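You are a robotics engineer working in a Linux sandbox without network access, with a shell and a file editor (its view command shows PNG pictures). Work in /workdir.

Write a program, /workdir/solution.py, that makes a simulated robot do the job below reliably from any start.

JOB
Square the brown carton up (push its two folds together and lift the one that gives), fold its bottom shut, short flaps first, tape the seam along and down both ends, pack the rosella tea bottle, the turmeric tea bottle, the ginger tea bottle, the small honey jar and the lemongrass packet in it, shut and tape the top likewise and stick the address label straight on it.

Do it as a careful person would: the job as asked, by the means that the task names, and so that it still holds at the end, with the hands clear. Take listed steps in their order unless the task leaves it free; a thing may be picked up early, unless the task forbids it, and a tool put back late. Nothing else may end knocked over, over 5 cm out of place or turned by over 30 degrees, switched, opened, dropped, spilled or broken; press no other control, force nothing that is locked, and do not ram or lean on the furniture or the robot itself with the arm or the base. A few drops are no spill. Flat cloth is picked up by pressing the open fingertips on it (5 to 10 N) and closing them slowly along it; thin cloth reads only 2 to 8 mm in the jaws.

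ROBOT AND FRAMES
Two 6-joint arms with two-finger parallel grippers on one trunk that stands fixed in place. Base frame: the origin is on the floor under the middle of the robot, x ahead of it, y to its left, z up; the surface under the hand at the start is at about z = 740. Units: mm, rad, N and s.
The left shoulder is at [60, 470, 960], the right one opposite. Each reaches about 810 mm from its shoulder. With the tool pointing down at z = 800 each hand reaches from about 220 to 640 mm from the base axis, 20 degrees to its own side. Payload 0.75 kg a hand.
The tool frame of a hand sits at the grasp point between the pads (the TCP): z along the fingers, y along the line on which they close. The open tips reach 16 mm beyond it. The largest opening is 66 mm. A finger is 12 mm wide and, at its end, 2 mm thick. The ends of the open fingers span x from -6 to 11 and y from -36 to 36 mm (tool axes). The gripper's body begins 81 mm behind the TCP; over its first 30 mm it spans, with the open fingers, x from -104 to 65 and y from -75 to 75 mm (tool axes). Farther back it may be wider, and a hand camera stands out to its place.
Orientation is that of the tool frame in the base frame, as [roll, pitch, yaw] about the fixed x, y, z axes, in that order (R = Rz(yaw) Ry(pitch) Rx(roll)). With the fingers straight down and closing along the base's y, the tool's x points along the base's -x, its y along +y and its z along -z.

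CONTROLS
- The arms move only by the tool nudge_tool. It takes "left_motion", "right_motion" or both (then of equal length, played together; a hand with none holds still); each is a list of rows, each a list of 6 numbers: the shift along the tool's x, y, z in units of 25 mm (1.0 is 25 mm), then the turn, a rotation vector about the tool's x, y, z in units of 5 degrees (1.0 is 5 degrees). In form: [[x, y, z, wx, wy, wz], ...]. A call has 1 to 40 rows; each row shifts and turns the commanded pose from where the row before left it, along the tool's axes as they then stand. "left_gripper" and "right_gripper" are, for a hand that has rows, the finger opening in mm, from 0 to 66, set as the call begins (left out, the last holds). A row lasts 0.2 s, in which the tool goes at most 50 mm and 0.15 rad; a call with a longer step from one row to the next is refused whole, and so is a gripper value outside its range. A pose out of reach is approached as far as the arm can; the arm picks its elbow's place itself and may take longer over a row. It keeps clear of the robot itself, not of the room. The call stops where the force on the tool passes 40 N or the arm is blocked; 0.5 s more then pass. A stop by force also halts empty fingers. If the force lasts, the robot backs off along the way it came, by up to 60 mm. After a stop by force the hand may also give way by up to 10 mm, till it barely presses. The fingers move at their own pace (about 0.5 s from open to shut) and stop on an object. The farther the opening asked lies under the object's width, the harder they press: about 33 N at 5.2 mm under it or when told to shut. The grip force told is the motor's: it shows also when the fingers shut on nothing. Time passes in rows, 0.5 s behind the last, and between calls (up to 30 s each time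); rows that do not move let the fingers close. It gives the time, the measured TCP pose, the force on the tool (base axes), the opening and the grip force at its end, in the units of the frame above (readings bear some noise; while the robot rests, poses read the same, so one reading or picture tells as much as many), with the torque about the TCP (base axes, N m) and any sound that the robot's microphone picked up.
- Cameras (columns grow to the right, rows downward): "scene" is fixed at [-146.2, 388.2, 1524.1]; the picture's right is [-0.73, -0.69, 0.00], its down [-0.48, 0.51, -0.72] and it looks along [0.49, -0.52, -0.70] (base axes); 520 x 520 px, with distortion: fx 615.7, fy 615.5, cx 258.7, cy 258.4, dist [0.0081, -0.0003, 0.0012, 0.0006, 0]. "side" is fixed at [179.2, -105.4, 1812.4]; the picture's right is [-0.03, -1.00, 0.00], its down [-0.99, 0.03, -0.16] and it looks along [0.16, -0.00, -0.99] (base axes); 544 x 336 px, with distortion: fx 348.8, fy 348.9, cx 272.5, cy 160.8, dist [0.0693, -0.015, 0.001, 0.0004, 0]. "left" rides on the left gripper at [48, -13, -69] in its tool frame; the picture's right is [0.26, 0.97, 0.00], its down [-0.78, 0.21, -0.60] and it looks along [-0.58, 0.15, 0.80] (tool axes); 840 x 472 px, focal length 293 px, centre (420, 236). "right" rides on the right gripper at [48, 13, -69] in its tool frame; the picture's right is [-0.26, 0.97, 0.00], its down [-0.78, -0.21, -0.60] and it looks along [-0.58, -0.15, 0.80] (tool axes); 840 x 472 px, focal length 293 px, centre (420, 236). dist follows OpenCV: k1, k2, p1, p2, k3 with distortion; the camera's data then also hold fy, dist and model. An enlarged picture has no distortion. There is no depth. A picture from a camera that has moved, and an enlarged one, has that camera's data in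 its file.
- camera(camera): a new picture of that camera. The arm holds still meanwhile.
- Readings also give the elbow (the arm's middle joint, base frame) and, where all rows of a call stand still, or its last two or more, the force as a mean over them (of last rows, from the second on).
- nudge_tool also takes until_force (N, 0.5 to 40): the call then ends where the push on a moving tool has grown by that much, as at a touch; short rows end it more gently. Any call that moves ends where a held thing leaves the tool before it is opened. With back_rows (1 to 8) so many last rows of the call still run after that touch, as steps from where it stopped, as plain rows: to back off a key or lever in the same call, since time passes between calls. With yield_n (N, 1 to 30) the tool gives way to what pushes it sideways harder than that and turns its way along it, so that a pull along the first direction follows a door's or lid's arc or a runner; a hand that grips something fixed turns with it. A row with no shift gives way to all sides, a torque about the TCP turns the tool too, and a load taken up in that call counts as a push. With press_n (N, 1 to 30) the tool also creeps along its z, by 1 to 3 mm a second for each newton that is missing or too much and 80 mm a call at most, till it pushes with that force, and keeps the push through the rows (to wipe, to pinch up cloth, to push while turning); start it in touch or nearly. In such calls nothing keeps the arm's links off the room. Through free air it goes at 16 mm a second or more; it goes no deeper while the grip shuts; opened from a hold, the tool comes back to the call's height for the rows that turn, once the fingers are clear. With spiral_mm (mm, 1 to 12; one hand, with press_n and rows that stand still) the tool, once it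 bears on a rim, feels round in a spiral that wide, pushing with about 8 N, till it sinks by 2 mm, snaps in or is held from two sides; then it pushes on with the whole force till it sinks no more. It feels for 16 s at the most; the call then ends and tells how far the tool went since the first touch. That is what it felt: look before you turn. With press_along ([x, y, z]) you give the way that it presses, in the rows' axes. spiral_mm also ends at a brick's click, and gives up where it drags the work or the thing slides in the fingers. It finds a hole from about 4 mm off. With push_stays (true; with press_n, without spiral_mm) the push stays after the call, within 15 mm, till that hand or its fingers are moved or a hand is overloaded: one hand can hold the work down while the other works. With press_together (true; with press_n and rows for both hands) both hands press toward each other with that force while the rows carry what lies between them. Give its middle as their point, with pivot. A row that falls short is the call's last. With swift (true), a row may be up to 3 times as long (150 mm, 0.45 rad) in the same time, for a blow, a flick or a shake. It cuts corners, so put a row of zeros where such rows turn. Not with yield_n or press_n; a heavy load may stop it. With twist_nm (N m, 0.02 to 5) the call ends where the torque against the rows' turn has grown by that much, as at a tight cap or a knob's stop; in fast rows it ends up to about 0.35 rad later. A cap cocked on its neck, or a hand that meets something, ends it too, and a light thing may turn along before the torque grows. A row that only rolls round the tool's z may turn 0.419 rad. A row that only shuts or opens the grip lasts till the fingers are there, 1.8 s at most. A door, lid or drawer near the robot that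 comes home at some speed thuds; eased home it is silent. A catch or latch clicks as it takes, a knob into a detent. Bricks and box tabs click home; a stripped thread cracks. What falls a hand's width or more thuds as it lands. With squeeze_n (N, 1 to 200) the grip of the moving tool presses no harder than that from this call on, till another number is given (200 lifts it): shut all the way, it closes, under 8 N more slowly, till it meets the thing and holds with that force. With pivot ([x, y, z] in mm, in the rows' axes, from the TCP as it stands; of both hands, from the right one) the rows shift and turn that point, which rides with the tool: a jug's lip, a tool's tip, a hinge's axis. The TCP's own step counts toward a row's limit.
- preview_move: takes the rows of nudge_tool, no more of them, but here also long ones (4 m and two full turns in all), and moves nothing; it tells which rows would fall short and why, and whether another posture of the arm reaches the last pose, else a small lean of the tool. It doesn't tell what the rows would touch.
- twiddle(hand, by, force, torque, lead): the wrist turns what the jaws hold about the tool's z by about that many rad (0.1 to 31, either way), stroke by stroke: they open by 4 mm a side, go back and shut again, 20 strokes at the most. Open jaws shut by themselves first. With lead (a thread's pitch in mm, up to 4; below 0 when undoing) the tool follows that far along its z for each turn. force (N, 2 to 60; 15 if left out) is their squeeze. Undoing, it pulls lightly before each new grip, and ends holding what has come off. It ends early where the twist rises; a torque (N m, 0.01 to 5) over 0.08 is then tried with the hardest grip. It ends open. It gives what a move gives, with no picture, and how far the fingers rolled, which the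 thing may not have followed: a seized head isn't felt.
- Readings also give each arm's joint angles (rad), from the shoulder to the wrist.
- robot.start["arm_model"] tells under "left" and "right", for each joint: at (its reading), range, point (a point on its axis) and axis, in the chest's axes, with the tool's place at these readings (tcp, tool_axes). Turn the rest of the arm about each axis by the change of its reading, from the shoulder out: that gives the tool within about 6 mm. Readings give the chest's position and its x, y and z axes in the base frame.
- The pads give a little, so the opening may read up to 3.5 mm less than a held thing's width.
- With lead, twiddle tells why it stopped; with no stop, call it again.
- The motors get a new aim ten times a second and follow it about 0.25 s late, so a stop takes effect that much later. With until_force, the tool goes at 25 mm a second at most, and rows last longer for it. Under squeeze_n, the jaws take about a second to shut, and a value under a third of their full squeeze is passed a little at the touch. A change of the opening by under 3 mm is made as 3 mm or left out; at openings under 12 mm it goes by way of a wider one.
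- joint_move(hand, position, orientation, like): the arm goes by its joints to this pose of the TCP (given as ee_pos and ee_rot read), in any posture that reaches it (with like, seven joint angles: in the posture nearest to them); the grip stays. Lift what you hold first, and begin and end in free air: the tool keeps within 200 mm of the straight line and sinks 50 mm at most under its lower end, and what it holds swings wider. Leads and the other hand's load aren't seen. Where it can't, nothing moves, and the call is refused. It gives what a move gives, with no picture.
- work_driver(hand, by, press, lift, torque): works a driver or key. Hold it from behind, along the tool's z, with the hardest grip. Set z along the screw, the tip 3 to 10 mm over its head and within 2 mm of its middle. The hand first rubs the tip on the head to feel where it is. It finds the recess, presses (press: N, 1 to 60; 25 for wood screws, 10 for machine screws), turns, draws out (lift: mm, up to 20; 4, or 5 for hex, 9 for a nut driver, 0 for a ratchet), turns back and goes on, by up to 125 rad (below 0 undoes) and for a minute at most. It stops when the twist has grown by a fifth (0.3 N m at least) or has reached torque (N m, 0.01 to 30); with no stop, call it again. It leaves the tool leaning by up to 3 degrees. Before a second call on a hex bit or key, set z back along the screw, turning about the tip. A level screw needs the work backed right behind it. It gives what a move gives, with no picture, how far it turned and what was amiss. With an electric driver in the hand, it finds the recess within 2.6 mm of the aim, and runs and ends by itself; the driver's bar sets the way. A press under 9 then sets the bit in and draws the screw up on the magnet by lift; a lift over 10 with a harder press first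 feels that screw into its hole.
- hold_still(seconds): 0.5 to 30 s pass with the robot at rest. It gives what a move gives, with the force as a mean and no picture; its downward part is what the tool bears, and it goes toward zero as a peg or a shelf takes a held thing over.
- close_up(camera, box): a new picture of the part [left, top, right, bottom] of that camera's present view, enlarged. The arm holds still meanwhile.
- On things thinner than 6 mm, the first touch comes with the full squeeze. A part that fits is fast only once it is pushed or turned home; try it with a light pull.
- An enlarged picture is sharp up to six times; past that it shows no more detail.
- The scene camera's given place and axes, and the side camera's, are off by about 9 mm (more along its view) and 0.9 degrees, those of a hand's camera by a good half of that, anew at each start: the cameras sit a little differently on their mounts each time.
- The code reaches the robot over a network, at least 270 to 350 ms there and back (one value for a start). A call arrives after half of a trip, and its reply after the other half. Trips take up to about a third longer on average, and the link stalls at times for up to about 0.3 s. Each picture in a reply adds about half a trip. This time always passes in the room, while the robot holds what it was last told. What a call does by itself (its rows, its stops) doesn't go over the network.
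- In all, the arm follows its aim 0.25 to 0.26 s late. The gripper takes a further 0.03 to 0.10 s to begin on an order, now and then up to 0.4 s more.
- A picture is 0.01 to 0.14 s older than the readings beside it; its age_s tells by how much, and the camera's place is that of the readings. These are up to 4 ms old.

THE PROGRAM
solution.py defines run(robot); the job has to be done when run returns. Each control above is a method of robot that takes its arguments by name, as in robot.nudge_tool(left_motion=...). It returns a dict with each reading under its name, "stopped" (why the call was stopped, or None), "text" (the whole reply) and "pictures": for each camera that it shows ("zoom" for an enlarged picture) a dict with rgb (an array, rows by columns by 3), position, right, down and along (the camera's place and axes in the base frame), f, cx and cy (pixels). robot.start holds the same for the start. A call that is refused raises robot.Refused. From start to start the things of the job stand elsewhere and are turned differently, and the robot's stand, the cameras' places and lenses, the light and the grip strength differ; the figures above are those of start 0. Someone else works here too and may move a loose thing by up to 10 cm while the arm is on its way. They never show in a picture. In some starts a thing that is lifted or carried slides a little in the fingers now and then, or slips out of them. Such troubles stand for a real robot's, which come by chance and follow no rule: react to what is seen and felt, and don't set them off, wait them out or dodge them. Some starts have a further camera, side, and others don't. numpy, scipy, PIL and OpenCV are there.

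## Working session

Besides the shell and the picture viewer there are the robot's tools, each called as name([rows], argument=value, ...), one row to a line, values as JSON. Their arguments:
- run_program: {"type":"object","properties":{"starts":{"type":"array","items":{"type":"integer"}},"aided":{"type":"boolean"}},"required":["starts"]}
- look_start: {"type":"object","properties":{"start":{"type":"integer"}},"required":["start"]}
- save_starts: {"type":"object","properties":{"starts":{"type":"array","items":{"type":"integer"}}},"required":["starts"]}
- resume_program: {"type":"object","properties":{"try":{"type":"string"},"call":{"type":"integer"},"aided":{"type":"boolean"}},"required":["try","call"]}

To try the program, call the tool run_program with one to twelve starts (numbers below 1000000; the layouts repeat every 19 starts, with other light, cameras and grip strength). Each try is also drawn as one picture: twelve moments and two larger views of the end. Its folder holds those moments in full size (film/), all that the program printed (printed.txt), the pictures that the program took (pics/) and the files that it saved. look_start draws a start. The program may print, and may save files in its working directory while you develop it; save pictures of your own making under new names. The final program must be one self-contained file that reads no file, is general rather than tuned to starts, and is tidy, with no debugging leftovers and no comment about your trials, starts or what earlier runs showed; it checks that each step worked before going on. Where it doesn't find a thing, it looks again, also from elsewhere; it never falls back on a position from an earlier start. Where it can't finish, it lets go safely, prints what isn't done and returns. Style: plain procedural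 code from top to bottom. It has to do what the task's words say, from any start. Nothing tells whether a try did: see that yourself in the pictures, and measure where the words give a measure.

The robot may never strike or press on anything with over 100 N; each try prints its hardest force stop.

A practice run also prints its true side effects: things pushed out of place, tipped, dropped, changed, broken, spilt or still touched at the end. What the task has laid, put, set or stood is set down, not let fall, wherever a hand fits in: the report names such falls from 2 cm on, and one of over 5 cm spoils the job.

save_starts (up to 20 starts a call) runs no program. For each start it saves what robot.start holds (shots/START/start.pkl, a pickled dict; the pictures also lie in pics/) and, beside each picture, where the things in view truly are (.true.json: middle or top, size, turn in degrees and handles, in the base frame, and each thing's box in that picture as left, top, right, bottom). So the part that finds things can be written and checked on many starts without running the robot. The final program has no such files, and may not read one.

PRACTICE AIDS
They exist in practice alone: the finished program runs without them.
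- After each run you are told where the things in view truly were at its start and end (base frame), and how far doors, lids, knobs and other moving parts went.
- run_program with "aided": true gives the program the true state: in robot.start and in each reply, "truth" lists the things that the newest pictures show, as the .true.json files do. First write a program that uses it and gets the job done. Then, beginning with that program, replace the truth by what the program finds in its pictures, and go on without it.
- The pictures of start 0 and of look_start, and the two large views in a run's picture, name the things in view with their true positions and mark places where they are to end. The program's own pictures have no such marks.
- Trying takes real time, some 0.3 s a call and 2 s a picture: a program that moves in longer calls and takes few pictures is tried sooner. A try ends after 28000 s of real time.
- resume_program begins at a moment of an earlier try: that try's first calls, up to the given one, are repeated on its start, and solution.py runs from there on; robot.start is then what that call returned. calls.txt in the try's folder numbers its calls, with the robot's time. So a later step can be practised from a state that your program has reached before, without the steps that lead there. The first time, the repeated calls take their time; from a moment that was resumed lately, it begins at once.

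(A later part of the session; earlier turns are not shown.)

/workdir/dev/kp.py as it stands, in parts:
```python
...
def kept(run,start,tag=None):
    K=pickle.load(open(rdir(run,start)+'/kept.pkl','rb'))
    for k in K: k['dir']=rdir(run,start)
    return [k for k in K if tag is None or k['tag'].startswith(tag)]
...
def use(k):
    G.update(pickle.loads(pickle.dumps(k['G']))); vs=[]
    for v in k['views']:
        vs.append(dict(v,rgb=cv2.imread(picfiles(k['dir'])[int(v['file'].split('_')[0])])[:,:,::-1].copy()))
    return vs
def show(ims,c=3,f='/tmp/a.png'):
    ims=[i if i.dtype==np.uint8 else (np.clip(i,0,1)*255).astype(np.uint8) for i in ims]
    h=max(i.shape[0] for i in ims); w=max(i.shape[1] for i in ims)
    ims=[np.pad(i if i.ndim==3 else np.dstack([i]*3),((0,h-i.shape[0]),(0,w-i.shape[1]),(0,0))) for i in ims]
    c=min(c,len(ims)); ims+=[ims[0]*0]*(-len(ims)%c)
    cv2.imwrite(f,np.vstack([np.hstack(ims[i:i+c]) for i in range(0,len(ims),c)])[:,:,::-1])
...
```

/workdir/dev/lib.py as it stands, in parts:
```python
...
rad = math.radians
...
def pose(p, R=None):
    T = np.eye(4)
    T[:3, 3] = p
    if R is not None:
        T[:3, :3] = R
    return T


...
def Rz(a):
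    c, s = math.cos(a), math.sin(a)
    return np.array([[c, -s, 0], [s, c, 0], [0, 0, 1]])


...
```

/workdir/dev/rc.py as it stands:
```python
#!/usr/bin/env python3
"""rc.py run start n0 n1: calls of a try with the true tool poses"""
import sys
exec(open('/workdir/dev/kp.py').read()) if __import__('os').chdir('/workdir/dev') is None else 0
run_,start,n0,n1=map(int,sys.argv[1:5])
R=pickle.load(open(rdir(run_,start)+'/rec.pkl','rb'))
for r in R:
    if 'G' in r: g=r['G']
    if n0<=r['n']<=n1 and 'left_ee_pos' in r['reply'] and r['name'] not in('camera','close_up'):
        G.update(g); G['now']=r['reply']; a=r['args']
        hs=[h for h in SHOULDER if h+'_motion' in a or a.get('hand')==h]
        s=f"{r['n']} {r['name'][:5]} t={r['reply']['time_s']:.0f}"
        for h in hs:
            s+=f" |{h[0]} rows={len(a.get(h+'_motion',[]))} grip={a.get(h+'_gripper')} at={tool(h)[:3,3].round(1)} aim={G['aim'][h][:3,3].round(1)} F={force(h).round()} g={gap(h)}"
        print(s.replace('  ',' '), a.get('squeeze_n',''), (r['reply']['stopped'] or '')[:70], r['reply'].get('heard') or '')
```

```bash
cd /workdir/dev; cat s2.py | sed -n '1,201p;227,296p'
```

```text
CORNER = (-6, 0, 16)
# Opening of the tube and tilt of its lowest wall, lean of the left and the right hand (degrees), squeeze (N), share of the way made.
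SQUEEZE = ((30, 4, 18, 22, 14, 0.13), (45, 6, 28, 20, 11, 0.33), (60, 6, 40, 20, 8, 0.57), (75, 6, 46, 20, 6, 0.8), (84, 4, 50, 20, 5, 1))
OVERBEND = 136
WALLS, STILTS, UPRIGHT = 131, 207, 138


def folds(opening, tilt):
    """The left and the right fold in the flat carton's frame."""
    a, c = rad(tilt), rad(opening - tilt)
    return np.array([0, 220 * math.cos(a) - 110, 220 * math.sin(a)]), np.array([0, -150 * math.cos(c) - 110, 150 * math.sin(c)])


def fold_hands(F, points, leans, turn):
    """Both hands, fingers shut, with their leading corners at two points of the carton's frame."""
    return [F @ tip_at(p, down(heading, rad(lean)), CORNER) for p, lean, heading in zip(points, leans, (rad(turn - 90), rad(90)))]


def lying_frame(F, shear):
    """The rim's frame of the opened tube that lies in the flat carton's frame F."""
    return F @ pose([-WALLS / 2, 78.5 * math.sin(rad(shear)), 78.5 * math.cos(rad(shear))], Ry(-math.pi / 2))


def tube_balls(B, shear):
    panels = panels_of(B, shear, (0, 0, 0, 0), STILTS)
    return np.array([[*(a + (b - a) * u + (c - a) * v), 3] for a, b, c, _ in panels for u in np.linspace(0, 1, 9) for v in np.linspace(0, 1, 5)])


def flat_balls(F):
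    points = grid((-140, 141), (-260, 111), 8, 20).reshape(-1, 3) + [0, 5, 0]
    return np.c_[at(F, points), np.full(len(points), 6)]


def fixtures():
    return obstacles("table", "flat", "carton", "inside", *GOODS)


def opened_poses(F0, F1, turn):
    """Both hands' poses from the flat carton in F0 to the opened tube in F1."""
    first = fold_hands(F0, ([0, 115, 2], [0, -270, 2]), (12, 22), turn)
    later = [fold_hands(blend(F0, F1, share), folds(opening, tilt), leans, turn) for opening, tilt, *leans, _, share in SQUEEZE]
    return list(zip([raised(T, 60) for T in first], first, *later))


def pinch_pose(B, tilt=0, back=0):
    """The left hand on the free edge of the upper long flap."""
    R = Ry(rad(tilt)) @ axes([0, -math.sin(rad(40)), -math.cos(rad(40))], Y)
    return B @ pose([76.8, 45, 65], R) @ pose([0, 0, -back])


def tipped(B, degrees):
    """The lying tube's frame when it is tipped over its far lower edge."""
    edge = B @ pose([-78.5, 0, -STILTS])
    return edge @ pose([0, 0, 0], Ry(rad(degrees))) @ inv(edge) @ B


def standing_path(B):
    """The tube's frames from tipped up to standing at the work place, with the most room that the left arm's reach allows."""
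    middle, best = pose([0, 0, -WALLS / 2]), (-1000, None)
    first, last, yaw = tipped(B, 25) @ middle, raised(G["work"], STILTS) @ middle, math.atan2(-B[0, 1], B[1, 1])
    for late in (1, 2, 4, 0.5):
        path = []
        for s in np.linspace(0, 1, 13)[1:]:
            tip = rad(25 + 65 * min(1, s * 1.2))
            C = pose(blend(first, last, s)[:3, 3], Rz(yaw + (heading_of(G["work"]) - yaw) * s ** late) @ Ry(tip - math.pi / 2))
            C[2, 3] = TABLE + 141.5 * math.sin(tip) + 78.5 * math.cos(tip) + 18
            wrist = at(pinch_pose(C @ inv(middle)), [0, 0, -HAND]) - SHOULDER["left"]
            C[:2, 3] -= unit(wrist[:2]) * max(0, np.linalg.norm(wrist[:2]) - math.sqrt(594 ** 2 - wrist[2] ** 2))
            path.append(C @ inv(middle))
        room = min(distance(np.vstack([tube_balls(C, 0) for C in path]), fixtures()), room_for("left", [pinch_pose(C) for C in path], 4, fixtures()))
        best = max(best, (min(room, 25), path), key=lambda b: b[0])
    return best


def squaring_plan():
    """Where the flat carton is best opened, where the tube is to end, and how the left hand is turned for it."""
    solids, nearest, ends, starts = fixtures(), max(322, G["table"]["near"] + 95), [], []
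    for x in nearest + np.array([0, 15, 30]):
        for y in range(-290, -209, 10):
            for turn in (0, 15, 30):
                F = pose([x, y, TABLE])
                left, right = opened_poses(F, F, turn)
                room = min(room_for("left", left[-1:], 0, solids), room_for("right", right[-1:], 0, solids),
                           distance(tube_balls(lying_frame(F, OVERBEND - 90), OVERBEND - 90), solids),
                           room_for("left", [pinch_pose(lying_frame(shifted(F, [0, -10, 0]), -4), 25, back) for back in (0, 50)], 36, solids) + 10)
                ends.append((min(room, 20) - turn / 15 - abs(y + 240) / 20 - (x - nearest) / 30, F, turn))
    _, F1, turn = max(ends, key=lambda e: e[0])
    for x in nearest + np.arange(-5, 80, 10):
        for y in range(-250, -69, 10):
            F = pose([x, y, TABLE])
            room = min(flat_room(F, F1, turn), 2 + min(flat_room(shifted(F, d), F1, turn) for d in ([8, -8, 0], [0, 10, 0])))
            starts.append((min(room, 20) - abs(x - F1[0, 3]) / 20 - np.linalg.norm(F[:3, 3] - G["flat"][:3, 3]) / 40, F))
    note("plan", round(max(e[0] for e in ends), 1), round(max(s[0] for s in starts), 1), show_frame(max(starts, key=lambda s: s[0])[1]), show_frame(F1), turn)  #D
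    return max(starts, key=lambda s: s[0])[1], F1, turn


def flat_room(F0, F1, turn):
    solids, (left, right) = fixtures(), opened_poses(F0, F1, turn)
    return min(distance(flat_balls(F0), solids) + 4, room_for("left", left[:4], 0, solids), room_for("right", right[:4], 0, solids))


def drag_path(F, goal):
    """Frames through which the flat carton slides to the goal; it only turns while it slides."""
    solids, best = fixtures(), (-1000, None)
    need = 220 * abs(wrapped(heading_of(goal) - heading_of(F)))
    for dx in range(-90, 91, 30):
        for dy in range(-90, 91, 30):
            via = shifted(blend(F, goal, 0.5), [dx, dy, 0])
            path = [blend(a, b, t) for a, b in ((F, via), (via, goal)) for t in (0.25, 0.5, 0.75, 1)]
            spots = np.array([at(C, [0, -130, 0]) for C in [F] + path])
            length = np.linalg.norm(np.diff(spots, axis=0), axis=1).sum()
            room = min(distance(np.vstack([flat_balls(C) for C in path[1:]]), solids), spots[:, 0].min() - G["table"]["near"] - 70)
            best = max(best, (min(room, 15) - abs(length - need) / 25, path), key=lambda b: b[0])
    return best[1]


def busy_balls(plan):
    """Balls that cover the room which opening the carton, standing it up and working on it take."""
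    F0, F1, turn = plan
    F, B = G["flat"], raised(G["work"], UPRIGHT)
    drag = [] if fit_to_open(F, plan) else drag_path(F, F0)
    left = list(opened_poses(F0 if drag else F, F1, turn)[0]) + [pivot_pose(raised(G["work"], 92), back) for back in (0, 35)]
    balls = [flat_balls(C) for C in drag] + [arm_balls("left", ik("left", T), 0) for T in left]
    balls += [tube_balls(C, 0) for C in standing_path(lying_frame(F1, 0))[1]] + [tube_balls(lying_frame(F1, OVERBEND - 90), OVERBEND - 90)]
    return np.vstack(balls + [[(*at(B, [120, y, -70]), 45) for y in range(-100, 101, 40)]])


def fit_to_open(F, plan):
    _, F1, turn = plan
    return abs(heading_of(F)) < rad(7) and -32 < F[0, 3] - F1[0, 3] < 80 and flat_room(F, F1, turn) > min(8, flat_room(*plan) - 5)


def look_for_flat():
    rest()
    G["flat"] = sought(find_flat, "flat carton", views_of(at(G["flat"], [0, -75, 0]), 300))
    audit_carton("flat")  #D


def drag(goal):
    """Slide the flat carton toward the goal under the right hand's open fingertips."""
    F = G["flat"]
    R = F[:3, :3].T @ down(bearing("right", at(F, [0, -130, 0])))
    go("right", F @ tip_at([0, -130, 60], R), 66)
    mv("right", F @ tip_at([0, -130, 22], R), step=12)
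    mv("right", F @ tip_at([0, -130, 9], R), step=3)
    rel("right", [0, 0, 0], push=[0, 0, -8], rest=3)
    mv("right", [C @ tip_at([0, -130, 9], R) for C in drag_path(F, goal)], push=[0, 0, -8], step=6, turn=0.03)
    st("dragged", ["right"])  #D
    rel("right", [0, 0, 0], rest=2)
    rel("right", [0, 0, 60], step=10)
    G["flat"] = goal
    look_for_flat()


def touch(hand, T):
    """Lower bit by bit onto the table, which is expected near pose T; returns the pose in which the hand lies on it."""
    mv(hand, raised(T, 20), step=15)
    mv(hand, raised(T, 11), step=3)
    free = (tool(hand) - G["aim"][hand])[2, 3]
    for height in range(9, -6, -2):
        mv(hand, raised(T, height))
        if (tool(hand) - G["aim"][hand])[2, 3] > free + 2.4:
            break
    st(f"touch {height} {tool(hand)[2, 3] - T[2, 3]:.1f}", [hand])  #D
    return raised(T, tool(hand)[2, 3] - T[2, 3])


def open_tube(F1, turn):
    """Push the two folds together, lift the right one, and bend the tube past square so that it stays so."""
    F, R = G["flat"], G["flat"][:3, :3]
    left, right = fold_hands(F, ([0, 115, 0], [0, -270, 0]), (12, 22), turn)
    go("left", raised(left, 60), 0)
    go("right", raised(right, 60), 0)
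    left, right = raised(touch("left", left), -2), raised(touch("right", right), 3)
    right = shifted(right, settle("right", shifted(right, R @ [0, 5, 0]), tolerance=0.6) + R @ [0, 22, 0])
    mv("right", right, step=3)
    for push in (9, 18):
        move(left, right, push={"left": R @ [0, -0.85 * push, -7], "right": R @ [0, push, 0]}, rest=2)
    mv("right", shifted(right, R @ [0, 3, 35]), push=R @ [0, 18, 0], step=3)
    st("lifted"); cs()  #D
    offsets = np.array([at(inv(F) @ tool(hand), CORNER) for hand in SHOULDER]) - folds(16.4, 0)
    if abs(offsets[0, 1] - offsets[1, 1] - 4) > 14:
        raise Trouble("the fingertips did not catch the carton's folds")
    for opening, tilt, *leans, push, share in SQUEEZE:
        left, right = fold_hands(blend(F, F1, share), offsets + folds(opening, tilt), leans, turn)
        squeeze = unit(at(left, CORNER) - at(right, CORNER)) * push
        move(left, right, push={"left": -squeeze, "right": squeeze}, step=8, turn=0.04)
        st(opening); cs()  #D
    for opening, push in ((88, [0, 4, -12]), (100, [0, 3, -12]), (115, [0, 2, -11]), (OVERBEND, [0, 0, -9]), (115, [0, 0, -4]), (100, [0, 0, -1]), (88, [0, 0, 0])):
        if opening == 100 and push[1]:
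            rel("left", [0, 30, 40], step=10)
            rel("left", [0, 75, 110], step=15)
        mv("right", fold_hands(F1, offsets + folds(opening, 0), (50, 20), turn)[1], push=push, step=8, rest=3 * (opening == OVERBEND))
        st(opening, ["right"]); cs()  #D
    rel("right", [0, -25, 25], step=8)
    del G["room"]["flat"]
    place_carton(B=lying_frame(shifted(F1, offsets.mean(0) * [1, 1, 0]), -2), shear=-2, flaps=(0, 0, 0, 0), depth=STILTS)


def square_up():
    plan = squaring_plan()
    for _ in range(7):
        make_room(busy_balls(plan))
        try:
            if not fit_to_open(G["flat"], plan):
                drag(plan[0])
                continue
            open_tube(*plan[1:])
        except Trouble as why:
            note("TROUBLE", why)  #D
            withdraw(*SHOULDER)
            look_for_flat()
            continue
        rest("right", "left")
        look_at_carton(25)
        return
    raise Trouble("the carton does not open")


def lift_tube():
    """Pinch the upper bottom flap, turn the tube upright and set it on its top flaps at the work place."""
    B, goal = G["carton"]["B"], raised(G["work"], STILTS)
    room, path = standing_path(B)
    note("standing room", round(room, 1))  #D
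    rest("right")
    go("left", pinch_pose(B, 25, 50), 36)
    mv("left", pinch_pose(B, 25), step=8)
    rel("left", [0, 0, 0], grip=0, rest=5, squeeze_n=12)
    st("pinch", ["left"]); cs()  #D
    mv("left", pinch_pose(tipped(B, 6), 19), step=3)
    mv("left", [pinch_pose(tipped(B, a), 25 - a) for a in (10, 15, 20, 25)], step=8, grip=0, squeeze_n=200)
    st("tipped", ["left"]); spy()  #D
    if not 0.8 < gap("left") < 7:
        raise Trouble("the flap is not in the jaws")
    G["load"]["left"] = (1.1, [0, 0, 110])
    mv("left", [pinch_pose(C) for C in path], step=12, turn=0.07)
    st("carried", ["left"]); spy()  #D
    aim = goal
    for _ in range(3):
        mv("left", pinch_pose(raised(aim, 10)), step=8)
        mv("left", pinch_pose(raised(aim, -2)), step=4)
        place_carton(B=goal, shear=-6)
        look_at_carton(25, ends=[-1])
        seen = G["carton"]["B"]
        if np.linalg.norm(seen[:2, 3] - goal[:2, 3]) < 6 and turn_between(seen, goal) < rad(2.5):
            break
        rel("left", [0, 0, 12], step=4)
        aim = goal @ inv(seen) @ aim


def stand_up():
    for _ in range(4):
        try:
            lift_tube()
        except Trouble as why:
            note("TROUBLE", why)  #D
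        G["load"]["left"] = None
        set_grip("left", 30, squeeze_n=200)
        mv("left", G["aim"]["left"] @ pose([0, 0, -55]), step=10)
        rest("left")
        look_at_carton(15, 15)
        if G["carton"]["B"][2, 2] > 0.9:
            return
    raise Trouble("the carton does not stand up")


def pivot_pose(C, back=0):
    """The left hand's shut fingertips on the axis about which the carton is turned over."""
    return C @ tip_at([78.5 + back, 0, 10], down(rad(205), rad(52)), (2, 0, 15))
```

```bash
cd /workdir/dev; ./lg 79 4 | cut -c1-200; ./lg 79 13 1 1 | cut -c1-170; ./lg 79 5 0 1 | cut -c1-170 | head -32; sed -n '/^def find_table/,/^def find_gun/p' find.py; sed -n 1,24p s1.py
```

```text
## 079_start4
== 0 finding the things 0 0
calibrated 21633 {'left': array([1.5, -0.2, -0.4, -3.5, 1.2, -2.7]), 'right': array([0.3, -0.5, -0.1, -1.1, 2.4, 1.8])}
gun 0.61 0.43 (404,-646,22)
label 0.62 0.45 (509,-11,-32)
flat [0.61, 0.61, 0.32] (302,-239,11)
flat [0.6, 0.6, 0.39] (302,-239,11)
flat [0.6, 0.6, 0.39] (302,-239,11)
flat [0.6, 0.6, 0.39] (302,-239,11)
flat [0.6, 0.6, 0.39] (302,-239,11)
FAILED the flat carton cannot be seen None
CRASH ['G["flat"] = sought(find_flat, "flat carton", views)', 'raise Trouble(f"the {what} cannot be seen")', '<run_path>.Trouble: the flat carton cannot be seen'] None
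END 94 224
## 079_start13
== 1 squaring the carton up 78 188
plan 20.0 15.5 (375,-180,-0) (370,-240,-0) 0
transfer bottle 1 (460,17,-0) -> (440,105,-0) lift 30 lean 12
last look bottle 1 0.95 [0.4 0.8] 0.0
took bottle 1 #85 t=211 |l [459 18 842] e=[-1 0 -2] F=[-5 6 5] g=30.7
held bottle 1 [0.5 1.4 -2.8] 0.68
 held off: before [-0.5 -1.2 -1.3] after [-0.5 -1.2 -1.3] tilt 0 0.1 0.1
set 12 #92 t=220 |l [437 105 854] e=[-1 0 0] F=[0 -1 2] g=29.1
set -1.5 #93 t=222 |l [439 104 844] e=[0 -1 3] F=[-2 3 7] g=28.9
transfer jar (423,-50,-0) -> (545,225,-0) lift 135 lean 24
last look jar 0.82 [-0.6 2.4] 0.0
took jar #104 t=244 |l [420 -46 793] e=[-2 2 -4] F=[-3 3 4] g=48.4
held jar [-1.4 -0.6 0.8] 0.69
 held off: before [0.9 -1.5 -0.8] after [0.9 -1.5 -0.8] tilt 0 0.3 0.3
set 122 #112 t=258 |l [543 226 912] e=[-3 1 -3] F=[1 1 1] g=48.4
set 116 #113 t=259 |l [543 225 905] e=[-2 1 -4] F=[0 0 2] g=48.4
set 45 #114 t=261 |l [543 226 836] e=[-2 1 -2] F=[0 0 1] g=48.4
set 12 #115 t=263 |l [544 225 803] e=[-2 1 -2] F=[0 0 1] g=48.4
set -1.5 #116 t=265 |l [545 224 795] e=[-1 -1 3] F=[-1 2 7] g=48.4
 GOODS OFF small [548. 220. 772.] tilt 0 off 6
bottle [0.84, 0.82, 0.75, 0.37, 0.3]
jar [0.7, 0.47, 0.15]
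packet [0.32, 0.28, 0.21]
bottle [0.84, 0.82, 0.75, 0.37, 0.3]
jar [0.7, 0.47, 0.18]
packet [0.32, 0.28, 0.21]
bottle [0.87, 0.87, 0.81, 0.25, 0.24]
jar [0.68, 0.47, 0.12]
packet [0.46, 0.32, 0.31]
 GOODS OFF small [548. 220. 772.] tilt 0 off 3
dragged #139 t=304 |r [386 -315 770] e=[8 -8 5] F=[7 -3 10] g=65.3
flat [0.82, 0.82, 0.25] (427,-207,-24)
 flat off [-1.1 -2.5] 0.2
dragged #151 t=325 |r [388 -317 771] e=[10 -10 6] F=[8 -4 12] g=65.0
flat [0.82, 0.82, 0.26] (413,-197,-18)
 flat off [-2. -2.1] -0.3
dragged #163 t=345 |r [385 -321 770] e=[7 -14 5] F=[-5 -12 27] g=65.0
flat [0.81, 0.4, 0.81] (398,-190,-8)
 flat off [-0.9 -1.8] -0.2
dragged #175 t=364 |r [386 -313 770] e=[7 -5 5] F=[-2 -6 22] g=65.5
flat [0.81, 0.4, 0.81] (397,-189,-9)
 flat off [-0.9 -2.2] -0.3
dragged #187 t=382 |r [385 -312 770] e=[7 -5 5] F=[-4 -6 23] g=65.5
flat [0.82, 0.41, 0.82] (396,-188,-8)
 flat off [-1.4 -2.2] -0.1
dragged #199 t=401 |r [384 -312 770] e=[6 -4 5] F=[-2 -4 22] g=65.5
flat [0.82, 0.4, 0.27] (396,-187,-8)
 flat off [-1.3 -2.6] -0.1
dragged #211 t=419 |r [384 -311 770] e=[6 -3 5] F=[-2 -5 23] g=65.5
flat [0.82, 0.4, 0.82] (397,-187,-8)
 flat off [-0.7 -2.3] -0.2
FAILED the carton does not open None
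CRASH ['raise Trouble("the carton does not open")', '<run_path>.Trouble: the carton does not open'] None
END 218 425
## 079_start5
== 0 finding the things 0 0
calibrated 17542 {'left': array([-0.5, 0.5, -0.3, 0.8, 2.6, 1.3]), 'right': array([0.1, 0.1, 0.2, 0. , 1. , 2.2])}
gun 0.71 0.52 (404,-614,-3)
label 0.82 0.66 (439,-7,-17)
flat [0.85, 0.85, 0.24] (297,-239,-3)
bottle [0.86, 0.85, 0.85, 0.41, 0.35]
jar [0.64, 0.5, 0.11]
packet [0.61, 0.33, 0.29]
frame 0.1 [-6.3 -0.5] resid 0.76 {'near': 190, 'left': 400, 'far': 600} gun (array([0.5, -2.8]), 0.2)
 flat off [-0.8 1.] 0.0
== 1 squaring the carton up 79 194
plan 3.0 8.7 (327,-210,-0) (322,-280,-0) 0
transfer jar (305,-3,-0) -> (470,135,-0) lift 135 lean 0
last look jar 0.41 [-61.3 -36.4] 0.0
TROUBLE the jar is not where it was
bottle [0.89, 0.86, 0.86, 0.43, 0.38]
jar [0.76, 0.41, 0.13]
packet [0.61, 0.35, 0.33]
transfer jar (238,-49,-0) -> (470,135,-0) lift 135 lean 0
last look jar 0.93 [-0.9 -2.] 0.0
took jar #96 t=231 |l [236 -51 796] e=[-1 0 -1] F=[-1 2 3] g=49.3
held jar [-1.5 0.3 -1.4] 0.68
 held off: before [-0.8 -1.6 1.2] after [-0.8 -1.6 1.2] tilt 0 0.2 0.2
set 122 #103 t=245 |l [467 135 914] e=[-1 0 -4] F=[1 -1 1] g=49.3
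set 116 #104 t=246 |l [467 135 907] e=[-1 0 -5] F=[-1 2 0] g=49.3
set 45 #105 t=248 |l [466 134 838] e=[-3 -1 -3] F=[2 -1 2] g=49.3
set 12 #106 t=250 |l [467 133 805] e=[-2 -2 -3] F=[2 -2 2] g=49.3
set -1.5 #107 t=252 |l [466 134 795] e=[-2 -1 0] F=[-2 1 8] g=49.3
 GOODS OFF small [468. 132. 772.] tilt 0 off 4
bottle [0.89, 0.87, 0.85, 0.43, 0.39]
jar [0.7, 0.4, 0.22]
def find_table(views):
    """The table's near and left edges and the foot of the board behind it."""
    points = grid(*WHOLE, TABLE, 5)
    wood = cv2.medianBlur((chart(views, "wood", points) > 0.4).astype(np.uint8), 7) > 0
    xs, ys = points[:, 0, 0], points[0, :, 1]
    near = np.median(xs[wood[:, (ys > -450) & (ys < 300)].argmax(0)])
    left = np.median(ys[::-1][wood[(xs > near) & (xs < 650), ::-1].argmax(1)])
    behind = ~wood[xs > 520][:, (ys > -330) & (ys < -110)]
    behind[-1] = True
    far = np.percentile(xs[xs > 520][behind.argmax(0)], 30)
    G["table"] = {"near": near, "left": left, "far": far}
    furnish(near, far)


def on_table(points, margin=0):
    x, y, edge = points[..., 0], points[..., 1], G["table"]
    return (x > edge["near"] + margin) & (y < edge["left"] - margin) & ((x < edge["far"] - margin) | (y > 120))


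def find_flat(views):
    """The flat carton's frame: under the middle of its lowest wall, x away from the robot, y toward the left fold."""
    points = grid(*WHOLE, TABLE + 10, 2.5)
    shade = chart(views, "shade", points)
    shade[~on_table(points, 5)] = np.median(shade)
    shapes, found = [((0, -75), (140, 185), 0), ((103, -40), (36, 2), 1), ((-103, -40), (36, 2), 1)], []
    for _, rough in places(np.minimum(shade, 0.45), points, shapes[:1], np.radians(np.arange(-70, 71, 2)), 3):
        near = np.linalg.norm(points - rough[:3, 3], axis=-1) < 30
        _, F = places(shade, points, shapes, heading_of(rough) + np.radians(np.arange(-5, 5.1)), allowed=near)[0]
        found.append(refined(views, F, SLOTS, (15, 8, 4)))
    F, edges = max(found, key=lambda f: f[1])
    note("flat", [round(f[1], 2) for f in found], show_frame(F))  #D
    if edges < 0.66:
        return None
    G["room"]["flat"] = [solid(F, (-141, 141), (-260, 110), (0, 12))]
    return F


def find_gun(views):


TOUR = {
    "left": [
        (0.68, -0.02, 1.79, 0, 1.37, 0.16), (1.12, 0.3, 0.87, 0.07, 2.04, 0.69), (-0.26, 0.4, 1.69, 0.63, 1.96, -0.51),
        (1.22, 0.1, 0.98, -0.69, 1.53, -2.04), (1.07, 0.07, 2.42, -1.96, 0.99, 0.02), (0.84, 0.75, 0.78, -0.29, 1.87, -1.54),
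        (0.96, 0.26, 1.87, -0.58, 0.39, -1.32), (0.68, -0.45, 2.53, 0.41, 0.43, -1.86), (-0.51, -0.35, 2.54, 1.03, 0.96, -2.21),
        (-0.51, 0.25, 2.14, 0.76, 1.8, -2.19), (-0.28, 0.46, 1.74, 1.08, 1.59, -1.65), (0.39, -0.24, 2.44, 1.7, 1.16, -0.75),
        (0.98, 0.13, 2.01, 0.9, 0.49, 0.06), (0.55, -0.77, 2.46, 1.4, 0.55, 0.25), (0.8, 0.26, 2.02, 1.68, 0.51, -0.47),
        (-0.59, -0.4, 2.54, 1.09, 1.65, 0.91), (-0.28, -0.21, 2.68, 1.83, 0.6, 1.63), (1.17, -0.15, 1.43, -0.42, 1.12, 2.44),
        (0.42, 0.66, 0.68, 1.16, 1.83, 1.59)],
    "right": [
        (0.68, -0.02, 1.79, 0, 1.37, 0.16), (1.2, 0.17, 1, -0.45, 1.93, 0.12), (1.07, 0.03, 2.05, -1.82, 0.54, -1.25),
        (1.22, 0.36, 1.58, -0.69, 1.35, -0.95), (-0.3, 0.47, 1.44, 0.62, 1.98, -1.09), (-0.54, -0.68, 2.5, 0.55, 0.89, -1.82),
        (-0.34, -0.64, 1.97, 0.75, 1.42, -2.53), (1.16, 0.24, 0.83, -0.76, 1.53, -1.84), (1.16, 0.46, 0.74, -1.01, 1.97, -1.91),
        (-0.8, -0.09, 2.57, 1, 1.52, -0.68), (-0.7, -0.08, 2.64, 1.38, 1.49, -0.31), (-0.7, -0.48, 2.26, 1.06, 1.76, 0.57),
        (0.61, 0.37, 1.85, 1.62, 0.62, 0.03), (0.68, -0.51, 2.28, 1.46, 0.35, 0.96), (-0.7, -0.2, 2.5, 0.9, 1.15, 2.37),
        (0.83, -0.58, 2.36, 0.04, 0.78, 1.68), (0.85, 0.11, 2.09, -0.89, 0.34, 2.59), (0.51, -0.62, 2.02, 0.69, 0.76, 1.08),
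        (0.09, 0.36, 0.77, 1.4, 1.92, 1.84)],
}
LOOKOUTS = [("right", pose([400, -600, 1020], down(rad(80), rad(-10)))), ("left", pose([330, 130, 1080], down(rad(-50), rad(-10)))),
            ("right", pose([330, -170, 1130], down(rad(50), rad(10)))), ("left", pose([400, 300, 1040], down(rad(-20), rad(-15))))]
```

```bash
cd /workdir/dev; ./lg 79 5 1 1 | cut -c1-150 | sed -n '22,50p'; ./rc.py 79 13 168 177 | cut -c1-170; cat > /tmp/w.py <<'E'
exec(open('/workdir/dev/kp.py').read())
k=kept(79,4,'flat')[-1]; vs=use(k)
print([(v['camera'],v['rgb'].shape) for v in vs][-16:])
F=pose([302,-239,740],Rz(rad(11)))
ims=[]
for v in vs:
    if v['camera'] in('scene','side') and v['rgb'].shape[0]>300: ims.append(v)
ims=[cv2.resize(v['rgb'],(400,int(400*v['rgb'].shape[0]/v['rgb'].shape[1]))) for v in ims[:2]+vs[-3:-1]]
show(ims,4)
E
python3 /tmp/w.py
```

```text
jar [0.7, 0.4, 0.22]
packet [0.61, 0.35, 0.33]
TROUBLE a move was stopped (stopped in row 4 (right hand): the force on the tool passed its limit at 43 N)
flat [0.77, 0.32, 0.43] (298,-240,-3)
 flat off [-0.1 -0.1] 0.3
TROUBLE a move was stopped (stopped in row 4 (right hand): the force on the tool passed its limit at 43 N)
flat [0.77, 0.31, 0.34] (299,-239,-2)
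 flat off [-0.2 0.5] -0.3
TROUBLE a move was stopped (stopped in row 4 (right hand): the force on the tool passed its limit at 41 N)
flat [0.76, 0.37, 0.45] (301,-238,-2)
 flat off [0.5 0.3] 0.3
TROUBLE a move was stopped (stopped in row 4 (right hand): the force on the tool passed its limit at 41 N)
flat [0.76, 0.32, 0.42] (302,-238,-1)
 flat off [-0.1 0.7] 0.4
TROUBLE a move was stopped (stopped in row 5 (right hand): the force on the tool passed its limit at 41 N)
flat [0.77, 0.33, 0.77] (304,-237,-1)
 flat off [-0.9 0.4] -0.6
TROUBLE a move was stopped (stopped in row 5 (right hand): the force on the tool passed its limit at 40 N)
flat [0.77, 0.35, 0.41] (307,-236,-1)
 flat off [-0.9 0.7] -0.3
TROUBLE a move was stopped (stopped in row 4 (right hand): the force on the tool passed its limit at 40 N)
flat [0.77, 0.33, 0.77] (308,-236,-1)
 flat off [-0.8 -0.1] 0.1
FAILED the carton does not open None
CRASH ['raise Trouble("the carton does not open")', '<run_path>.Trouble: the carton does not open'] None
END 215 416
171 joint t=356 |r rows=0 grip=None at=[ 382.5 -316.  817.3] aim=[ 382.1 -316.5 816. ] F=[2. 1. 4.] g=66.0   
172 nudge t=358 |r rows=4 grip=None at=[ 382.6 -315.3 780.1] aim=[ 382.1 -316.5 778. ] F=[2. 1. 3.] g=66.0   
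173 nudge t=359 |r rows=5 grip=None at=[ 382.9 -315.1 769.7] aim=[ 382.1 -316.5 765. ] F=[-3. -2. 18.] g=65.8   
174 nudge t=361 |r rows=4 grip=None at=[ 383.2 -315.  769.7] aim=[ 382.1 -316.5 765. ] F=[-2. -2. 27.] g=65.8   
175 nudge t=364 |r rows=8 grip=None at=[ 385.8 -313.  770.1] aim=[ 378.3 -307.8 765. ] F=[-2. -6. 22.] g=65.5   
176 nudge t=365 |r rows=3 grip=None at=[ 385.9 -312.7 770.3] aim=[ 378.3 -307.8 765. ] F=[-1. -4. 13.] g=65.5   
177 nudge t=367 |r rows=6 grip=None at=[ 376.7 -307.7 824.6] aim=[ 378.3 -307.8 825. ] F=[-0. -0. -6.] g=66.0   
[('right', (472, 840, 3)), ('right', (472, 840, 3)), ('scene', (520, 520, 3)), ('side', (336, 544, 3)), ('scene', (520, 520, 3)), ('side', (333, 544, 3)), ('left', (472, 840, 3)), ('right', (472, 840, 3)), ('scene', (520, 520, 3)), ('side', (333, 544, 3)), ('scene', (520, 520, 3)), ('side', (333, 544, 3)), ('right', (472, 840, 3)), ('left', (472, 840, 3)), ('right', (472, 840, 3)), ('left', (472, 840, 3))]
```

View /tmp/a.png

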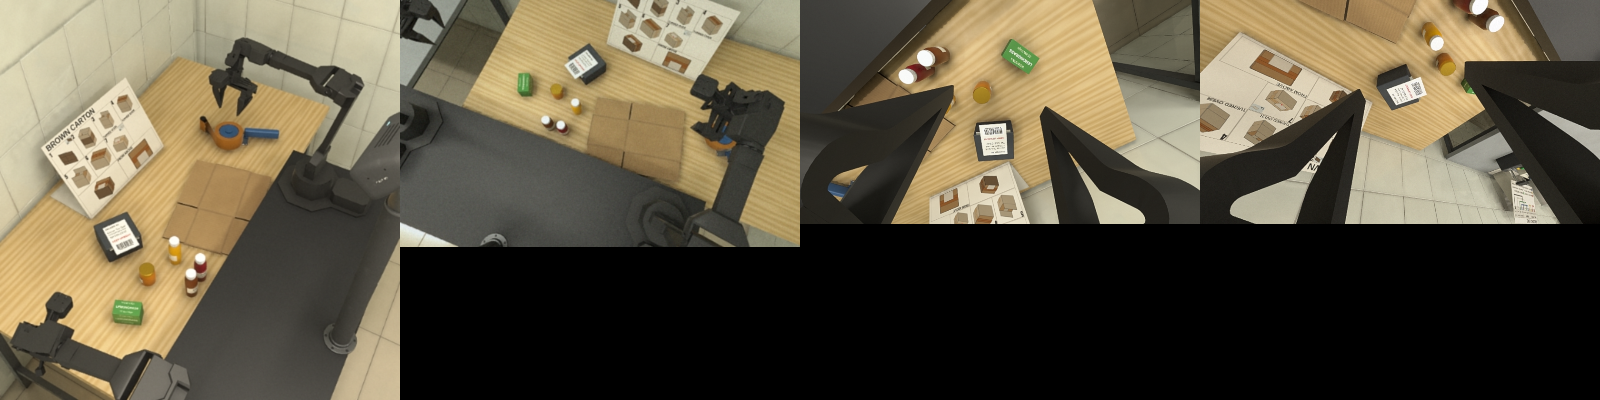

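```bash
cd /workdir/dev; ./rc.py 79 5 118 126 | cut -c1-250; grep -h "^flat \[" ../runs/079_start*/log.txt | awk '{print $2,$3,$4}' | sort | uniq -c | sort -k2 | head -50 | tr '\n' ';'; echo; grep -h -E "dragged|^plan" -A1 ../runs/079_start{0,1,2,7,8,12,14,16,17}/log.txt | grep -E "dragged|^plan|^flat" | cut -c1-110; sed -n 1,16p find.py; sed -n '/^def profiles/,$p' see.py
```

```text
118 joint t=268 |r rows=0 grip=None at=[ 357.2 -395.9 933.1] aim=[ 357.1 -396.2 932.5] F=[ 1. -1. 3.] g=66.1   
119 joint t=270 |r rows=0 grip=None at=[ 295.2 -367.5 816.8] aim=[ 294. -367.7 816. ] F=[1. 0. 3.] g=66.1   
120 nudge t=272 |r rows=4 grip=None at=[ 295.2 -366.  778.8] aim=[ 294. -367.7 778. ] F=[2. 1. 4.] g=66.1   
121 nudge t=274 |r rows=5 grip=None at=[ 294.9 -366.4 767.4] aim=[ 294. -367.7 765. ] F=[-0. -1. 16.] g=66.1   
122 nudge t=275 |r rows=4 grip=None at=[ 295. -366.4 767.3] aim=[ 294. -367.7 765. ] F=[ 0. -0. 28.] g=66.1   
123 nudge t=277 |r rows=24 grip=None at=[ 297.9 -365.3 767.4] aim=[ 297.9 -365.3 767.4] F=[2. 1. 6.] g=66.1  stopped in row 4 (right hand): the force on the tool passed its limit  
124 nudge t=279 |l rows=7 grip=None at=[ 357.7 444.1 1065.4] aim=[ 358.2 444.3 1067.9] F=[ 0. -1. -4.] g=64.7   
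125 nudge t=281 |r rows=7 grip=None at=[ 294.8 -366.7 835.2] aim=[ 298.7 -364.9 837.4] F=[ 0. -1. -6.] g=66.1   
126 joint t=283 |l rows=0 grip=None at=[ 360.1 430.1 1000.9] aim=[ 360. 430. 1000.] F=[0. 1. 4.] g=64.7   
      1 [np.float32(0.33), np.float32(0.71), np.float32(0.47)];      1 [np.float32(0.48), np.float32(0.7), np.float32(0.33)];      4 [np.float32(0.6), np.float32(0.6), np.float32(0.39)];      1 [np.float32(0.61), np.float32(0.61), np.float32(0.32)];      1 [np.float32(0.73), np.float32(0.25), np.float32(0.73)];      1 [np.float32(0.74), np.float32(0.74), np.float32(0.24)];      1 [np.float32(0.76), np.float32(0.32), np.float32(0.42)];      1 [np.float32(0.76), np.float32(0.37), np.float32(0.45)];      1 [np.float32(0.77), np.float32(0.31), np.float32(0.34)];      1 [np.float32(0.77), np.float32(0.32), np.float32(0.43)];      2 [np.float32(0.77), np.float32(0.33), np.float32(0.77)];      1 [np.float32(0.77), np.float32(0.35), np.float32(0.41)];      1 [np.float32(0.77), np.float32(0.77), np.float32(0.15)];      1 [np.float32(0.77), np.float32(0.77), np.float32(0.45)];      1 [np.float32(0.78), np.float32(0.35), np.float32(0.3)];      1 [np.float32(0.79), np.float32(0.33), np.float32(0.35)];      1 [np.float32(0.79), np.float32(0.54), np.float32(0.79)];      1 [np.float32(0.8), np.float32(0.8), np.float32(0.17)];      2 [np.float32(0.81), np.float32(0.4), np.float32(0.81)];      1 [np.float32(0.81), np.float32(0.42), np.float32(0.81)];      1 [np.float32(0.81), np.float32(0.81), np.float32(0.32)];      2 [np.float32(0.81), np.float32(0.81), np.float32(0.38)];      1 [np.float32(0.81), np.float32(0.81), np.float32(0.4)];      1 [np.float32(0.82), np.float32(0.26), np.float32(0.82)];      1 [np.float32(0.82), np.float32(0.39), np.float32(0.82)];      1 [np.float32(0.82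), np.float32(0.4), np.float32(0.27)];      1 [np.float32(0.82), np.float32(0.4), np.float32(0.82)];      1 [np.float32(0.82), np.float32(0.41), np.float32(0.82)];      1 [np.float32(0.82), np.float32(0.42), np.float32(0.82)];      1 [np.float32(0.82), np.float32(0.82), np.float32(0.25)];      1 [np.float32(0.82), np.float32(0.82), np.float32(0.26)];      1 [np.float32(0.82), np.float32(0.82), np.float32(0.55)];      1 [np.float32(0.83), np.float32(0.83), np.float32(0.52)];      1 [np.float32(0.84), np.float32(0.84), np.float32(0.3)];      1 [np.float32(0.84), np.float32(0.84), np.float32(0.38)];      1 [np.float32(0.85), np.float32(0.33), np.float32(0.41)];      1 [np.float32(0.85), np.float32(0.85), np.float32(0.24)];      1 [np.float32(0.85), np.float32(0.85), np.float32(0.39)];      1 [np.float32(0.86), np.float32(0.86), np.float32(0.37)];
plan 19.5 18.8 (337,-140,-0) (337,-240,-0) 0
dragged #131 t=283 |r [ 346 -271  769] e=[ 5 -3  4] F=[6 2 6] g=65.8
flat [np.float32(0.74), np.float32(0.74), np.float32(0.24)] (341,-142,0)
plan 20.0 16.1 (365,-150,-0) (360,-240,-0) 0
dragged #112 t=260 |r [ 377 -281  769] e=[ 9 -3  4] F=[9 2 6] g=65.7
flat [np.float32(0.79), np.float32(0.33), np.float32(0.35)] (382,-153,-2)
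plan 19.0 18.0 (337,-200,-0) (337,-250,-0) 0
dragged #161 t=361 |r [ 348 -331  768] e=[ 8 -2  3] F=[9 2 7] g=65.5
flat [np.float32(0.81), np.float32(0.81), np.float32(0.4)] (358,-204,-4)
dragged #173 t=380 |r [ 347 -330  768] e=[ 7 -2  3] F=[9 2 6] g=65.8
flat [np.float32(0.82), np.float32(0.39), np.float32(0.82)] (352,-203,-4)
dragged #185 t=400 |r [ 346 -330  768] e=[ 5 -2  3] F=[6 0 5] g=65.8
flat [np.float32(0.82), np.float32(0.42), np.float32(0.82)] (350,-203,-5)
dragged #197 t=421 |r [ 347 -328  768] e=[6 0 3] F=[8 2 7] g=65.8
flat [np.float32(0.81), np.float32(0.42), np.float32(0.81)] (350,-202,-4)
plan 20.0 17.6 (360,-100,-0) (365,-240,-0) 0
dragged #122 t=287 |r [ 374 -232  769] e=[10 -1  4] F=[10  3  7] g=65.9
flat [np.float32(0.33), np.float32(0.71), np.float32(0.47)] (357,-102,8)
dragged #134 t=308 |r [ 371 -232  769] e=[ 8 -4  4] F=[9 3 7] g=65.5
flat [np.float32(0.48), np.float32(0.7), np.float32(0.33)] (355,-101,7)
plan 18.0 18.5 (337,-200,-0) (337,-270,-0) 0
dragged #134 t=294 |r [ 347 -330  768] e=[ 7 -1  3] F=[9 2 5] g=66.1
flat [np.float32(0.85), np.float32(0.33), np.float32(0.41)] (339,-200,2)
plan 19.5 19.3 (337,-110,-0) (337,-240,-0) 0
dragged #111 t=265 |r [ 349 -240  770] e=[ 8 -2  5] F=[10  4  6] g=66.0
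flat [np.float32(0.78), np.float32(0.35), np.float32(0.3)] (340,-109,3)
plan 19.5 11.5 (327,-70,-0) (337,-240,-0) 0
dragged #110 t=254 |r [ 340 -202  768] e=[10 -4  3] F=[7 2 7] g=65.5
flat [np.float32(0.82), np.float32(0.82), np.float32(0.55)] (339,-73,-1)
plan 6.5 15.0 (337,-200,-0) (322,-240,-0) 0
dragged #112 t=253 |r [ 343 -339  768] e=[  2 -10   3] F=[ -6 -11  25] g=64.6
flat [np.float32(0.79), np.float32(0.54), np.float32(0.79)] (339,-205,1)
plan 17.5 18.4 (337,-200,-0) (337,-270,-0) 0
dragged #181 t=371 |r [ 350 -343  769] e=[  9 -14   4] F=[  0 -11  23] g=64.0
flat [np.float32(0.83), np.float32(0.83), np.float32(0.52)] (340,-205,1)


GOODS = {
    "jar": {"colour": "gold", "half": (0, 0), "radius": 25, "height": 64, "width": 48,
            "top": drum((0, 0), 23, (53, 63)), "body": [drum((0, 0), 25, (1, 46))]},
    "packet": {"colour": "green", "half": (40, 22.5), "radius": 0, "height": 60, "width": 45,
               "top": block((-40, 40), (-22.5, 22.5), (0, 60)), "body": []},
    "bottle": {"colour": "white", "half": (0, 0), "radius": 20, "height": 111, "width": 30,
               "top": drum((0, 0), 15.2, (95, 110.5)), "body": [drum((0, 0), 19.5, (1, 78))]},
}
SLOTS = [block(xs, (-41.2, -36.8), (11.5,)) for xs in ((67, 139), (-139, -67))]
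GUN = [drum((36, 8.5), 54, (-23, 24.5)), drum((36, 8.5), 36, (26, 26.5)), drum((141.5, -50.5), 12, (-26, 26)), block((-153, -24), (-28, -6), (-14, 14))]
LABEL = block((-57, 57), (-38, 38), (0,))
WHOLE = ((150, 800), (-780, 480))


def profiles(view, image, model, x, reach, panels):
    """Edge strength across the outlines of a model's convex parts, and how its numbers shift them (mm)."""
    eye, first, spots = view["T"][:3, 3], 0, []
    for part in model(x):
        d = (part - eye) @ axes(part.mean(0) - eye, (1, 0.1, 0.01))
        hull = cv2.convexHull((d[:, :2] / np.maximum(d[:, 2:], 1)).astype(np.float32), returnPoints=False)[:, 0]
        for a, b in zip(hull, np.roll(hull, -1)):
            n = math.ceil(np.linalg.norm(part[a] - part[b]) / 8)
            spots += [(first + a, first + b, (k + 0.5) / n) for k in range(n)]
        first += len(part)
    a, b, t = np.array(spots).T
    ends = [(c[a.astype(int)], c[b.astype(int)]) for c in (np.vstack(model(x + d)) for d in [0, *np.eye(len(x)) * 0.1])]
    P, *moved = [A + (B - A) * t[:, None] for A, B in ends]
    along = ends[0][1] - ends[0][0]
    along /= np.linalg.norm(along, axis=1, keepdims=True)
    across = np.cross(along, P - eye)
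    across /= np.linalg.norm(across, axis=1, keepdims=True)
    lines = P[:, None] + across[:, None] * np.arange(-reach - 2, reach + 2.1, 0.5)[:, None]
    c = np.mean([sampled(view, image, lines + along[:, None] * s) for s in np.linspace(-3, 3, 7)], 0)
    c = cv2.GaussianBlur(c, (5, 1), 1)
    strength = np.linalg.norm(c[:, 6:-2] - c[:, 2:-6], axis=-1)
    seen = np.isfinite(strength[:, 2 * reach]) & ~hidden(eye, P, panels)
    shifts = np.array([((M - P) * across).sum(1) / 0.1 for M in moved]).T
    return np.nan_to_num(strength / (strength + 0.12))[seen], shifts[seen]


def fit(views, model, spans, panels=None, dark=False):
    """The numbers, within their spans, that lay a model's outlines on the views' edges, and how well (0 to 1)."""
    x, spans, score = np.zeros(len(spans)), np.array(spans, float), 0
    steps = np.stack(np.meshgrid(*[np.linspace(-1, 1, (41, 21, 13, 7, 5)[len(x) - 1])] * len(x)), -1).reshape(-1, len(x))
    images = [tint(view) for view in views]
    for image in [] if dark else images:
        robot = cv2.erode(is_robot(image).astype(np.uint8), np.ones((5, 5), np.uint8))
        image[cv2.dilate(robot, np.ones((11, 11), np.uint8)) > 0] = math.nan
    for share in (1, 0.4, 0.15, 0.06):
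        reach = int(4 + 2.5 * share * spans.max())
        found = [profiles(view, image, model, x, reach, panels(x) if panels else []) for view, image in zip(views, images)]
        strength, shifts = np.vstack([f[0] for f in found]), np.vstack([f[1] for f in found])
        if len(strength) < 10:
            return x, 0
        blur = max(0.3, share * np.abs(shifts * spans).mean(0).max() * (steps[1] - steps[0]).max())
        index = np.clip(np.rint(2 * (shifts @ (steps * spans * share).T + reach)).astype(int), 0, 4 * reach)
        scores = np.take_along_axis(cv2.GaussianBlur(strength, (6 * int(blur) + 3, 1), blur), index, 1).mean(0)
        x, score = x + steps[scores.argmax()] * spans * share, scores.max()
    return x, score


def sharpest(views, point, number=20):
    """The views that show a point largest."""
    sizes = [view["K"][0, 0] / at(inv(view["T"]), point)[2] for view in views]
    shown = [np.all(np.abs(project(view, point)[::-1] / view["size"] - 0.5) < 0.48) for view in views]
    return [views[i] for i in np.argsort(sizes)[::-1] if shown[i] and sizes[i] > 0][:number]


def refined(views, T, parts, spans, **options):
    views = sharpest(views, at(T, np.vstack(parts).mean(0)))
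    if not views:
        return T, 0
    x, score = fit(views, lambda x: [at(nudged(T, x), part) for part in parts], spans, **options)
    return nudged(T, x), score
```

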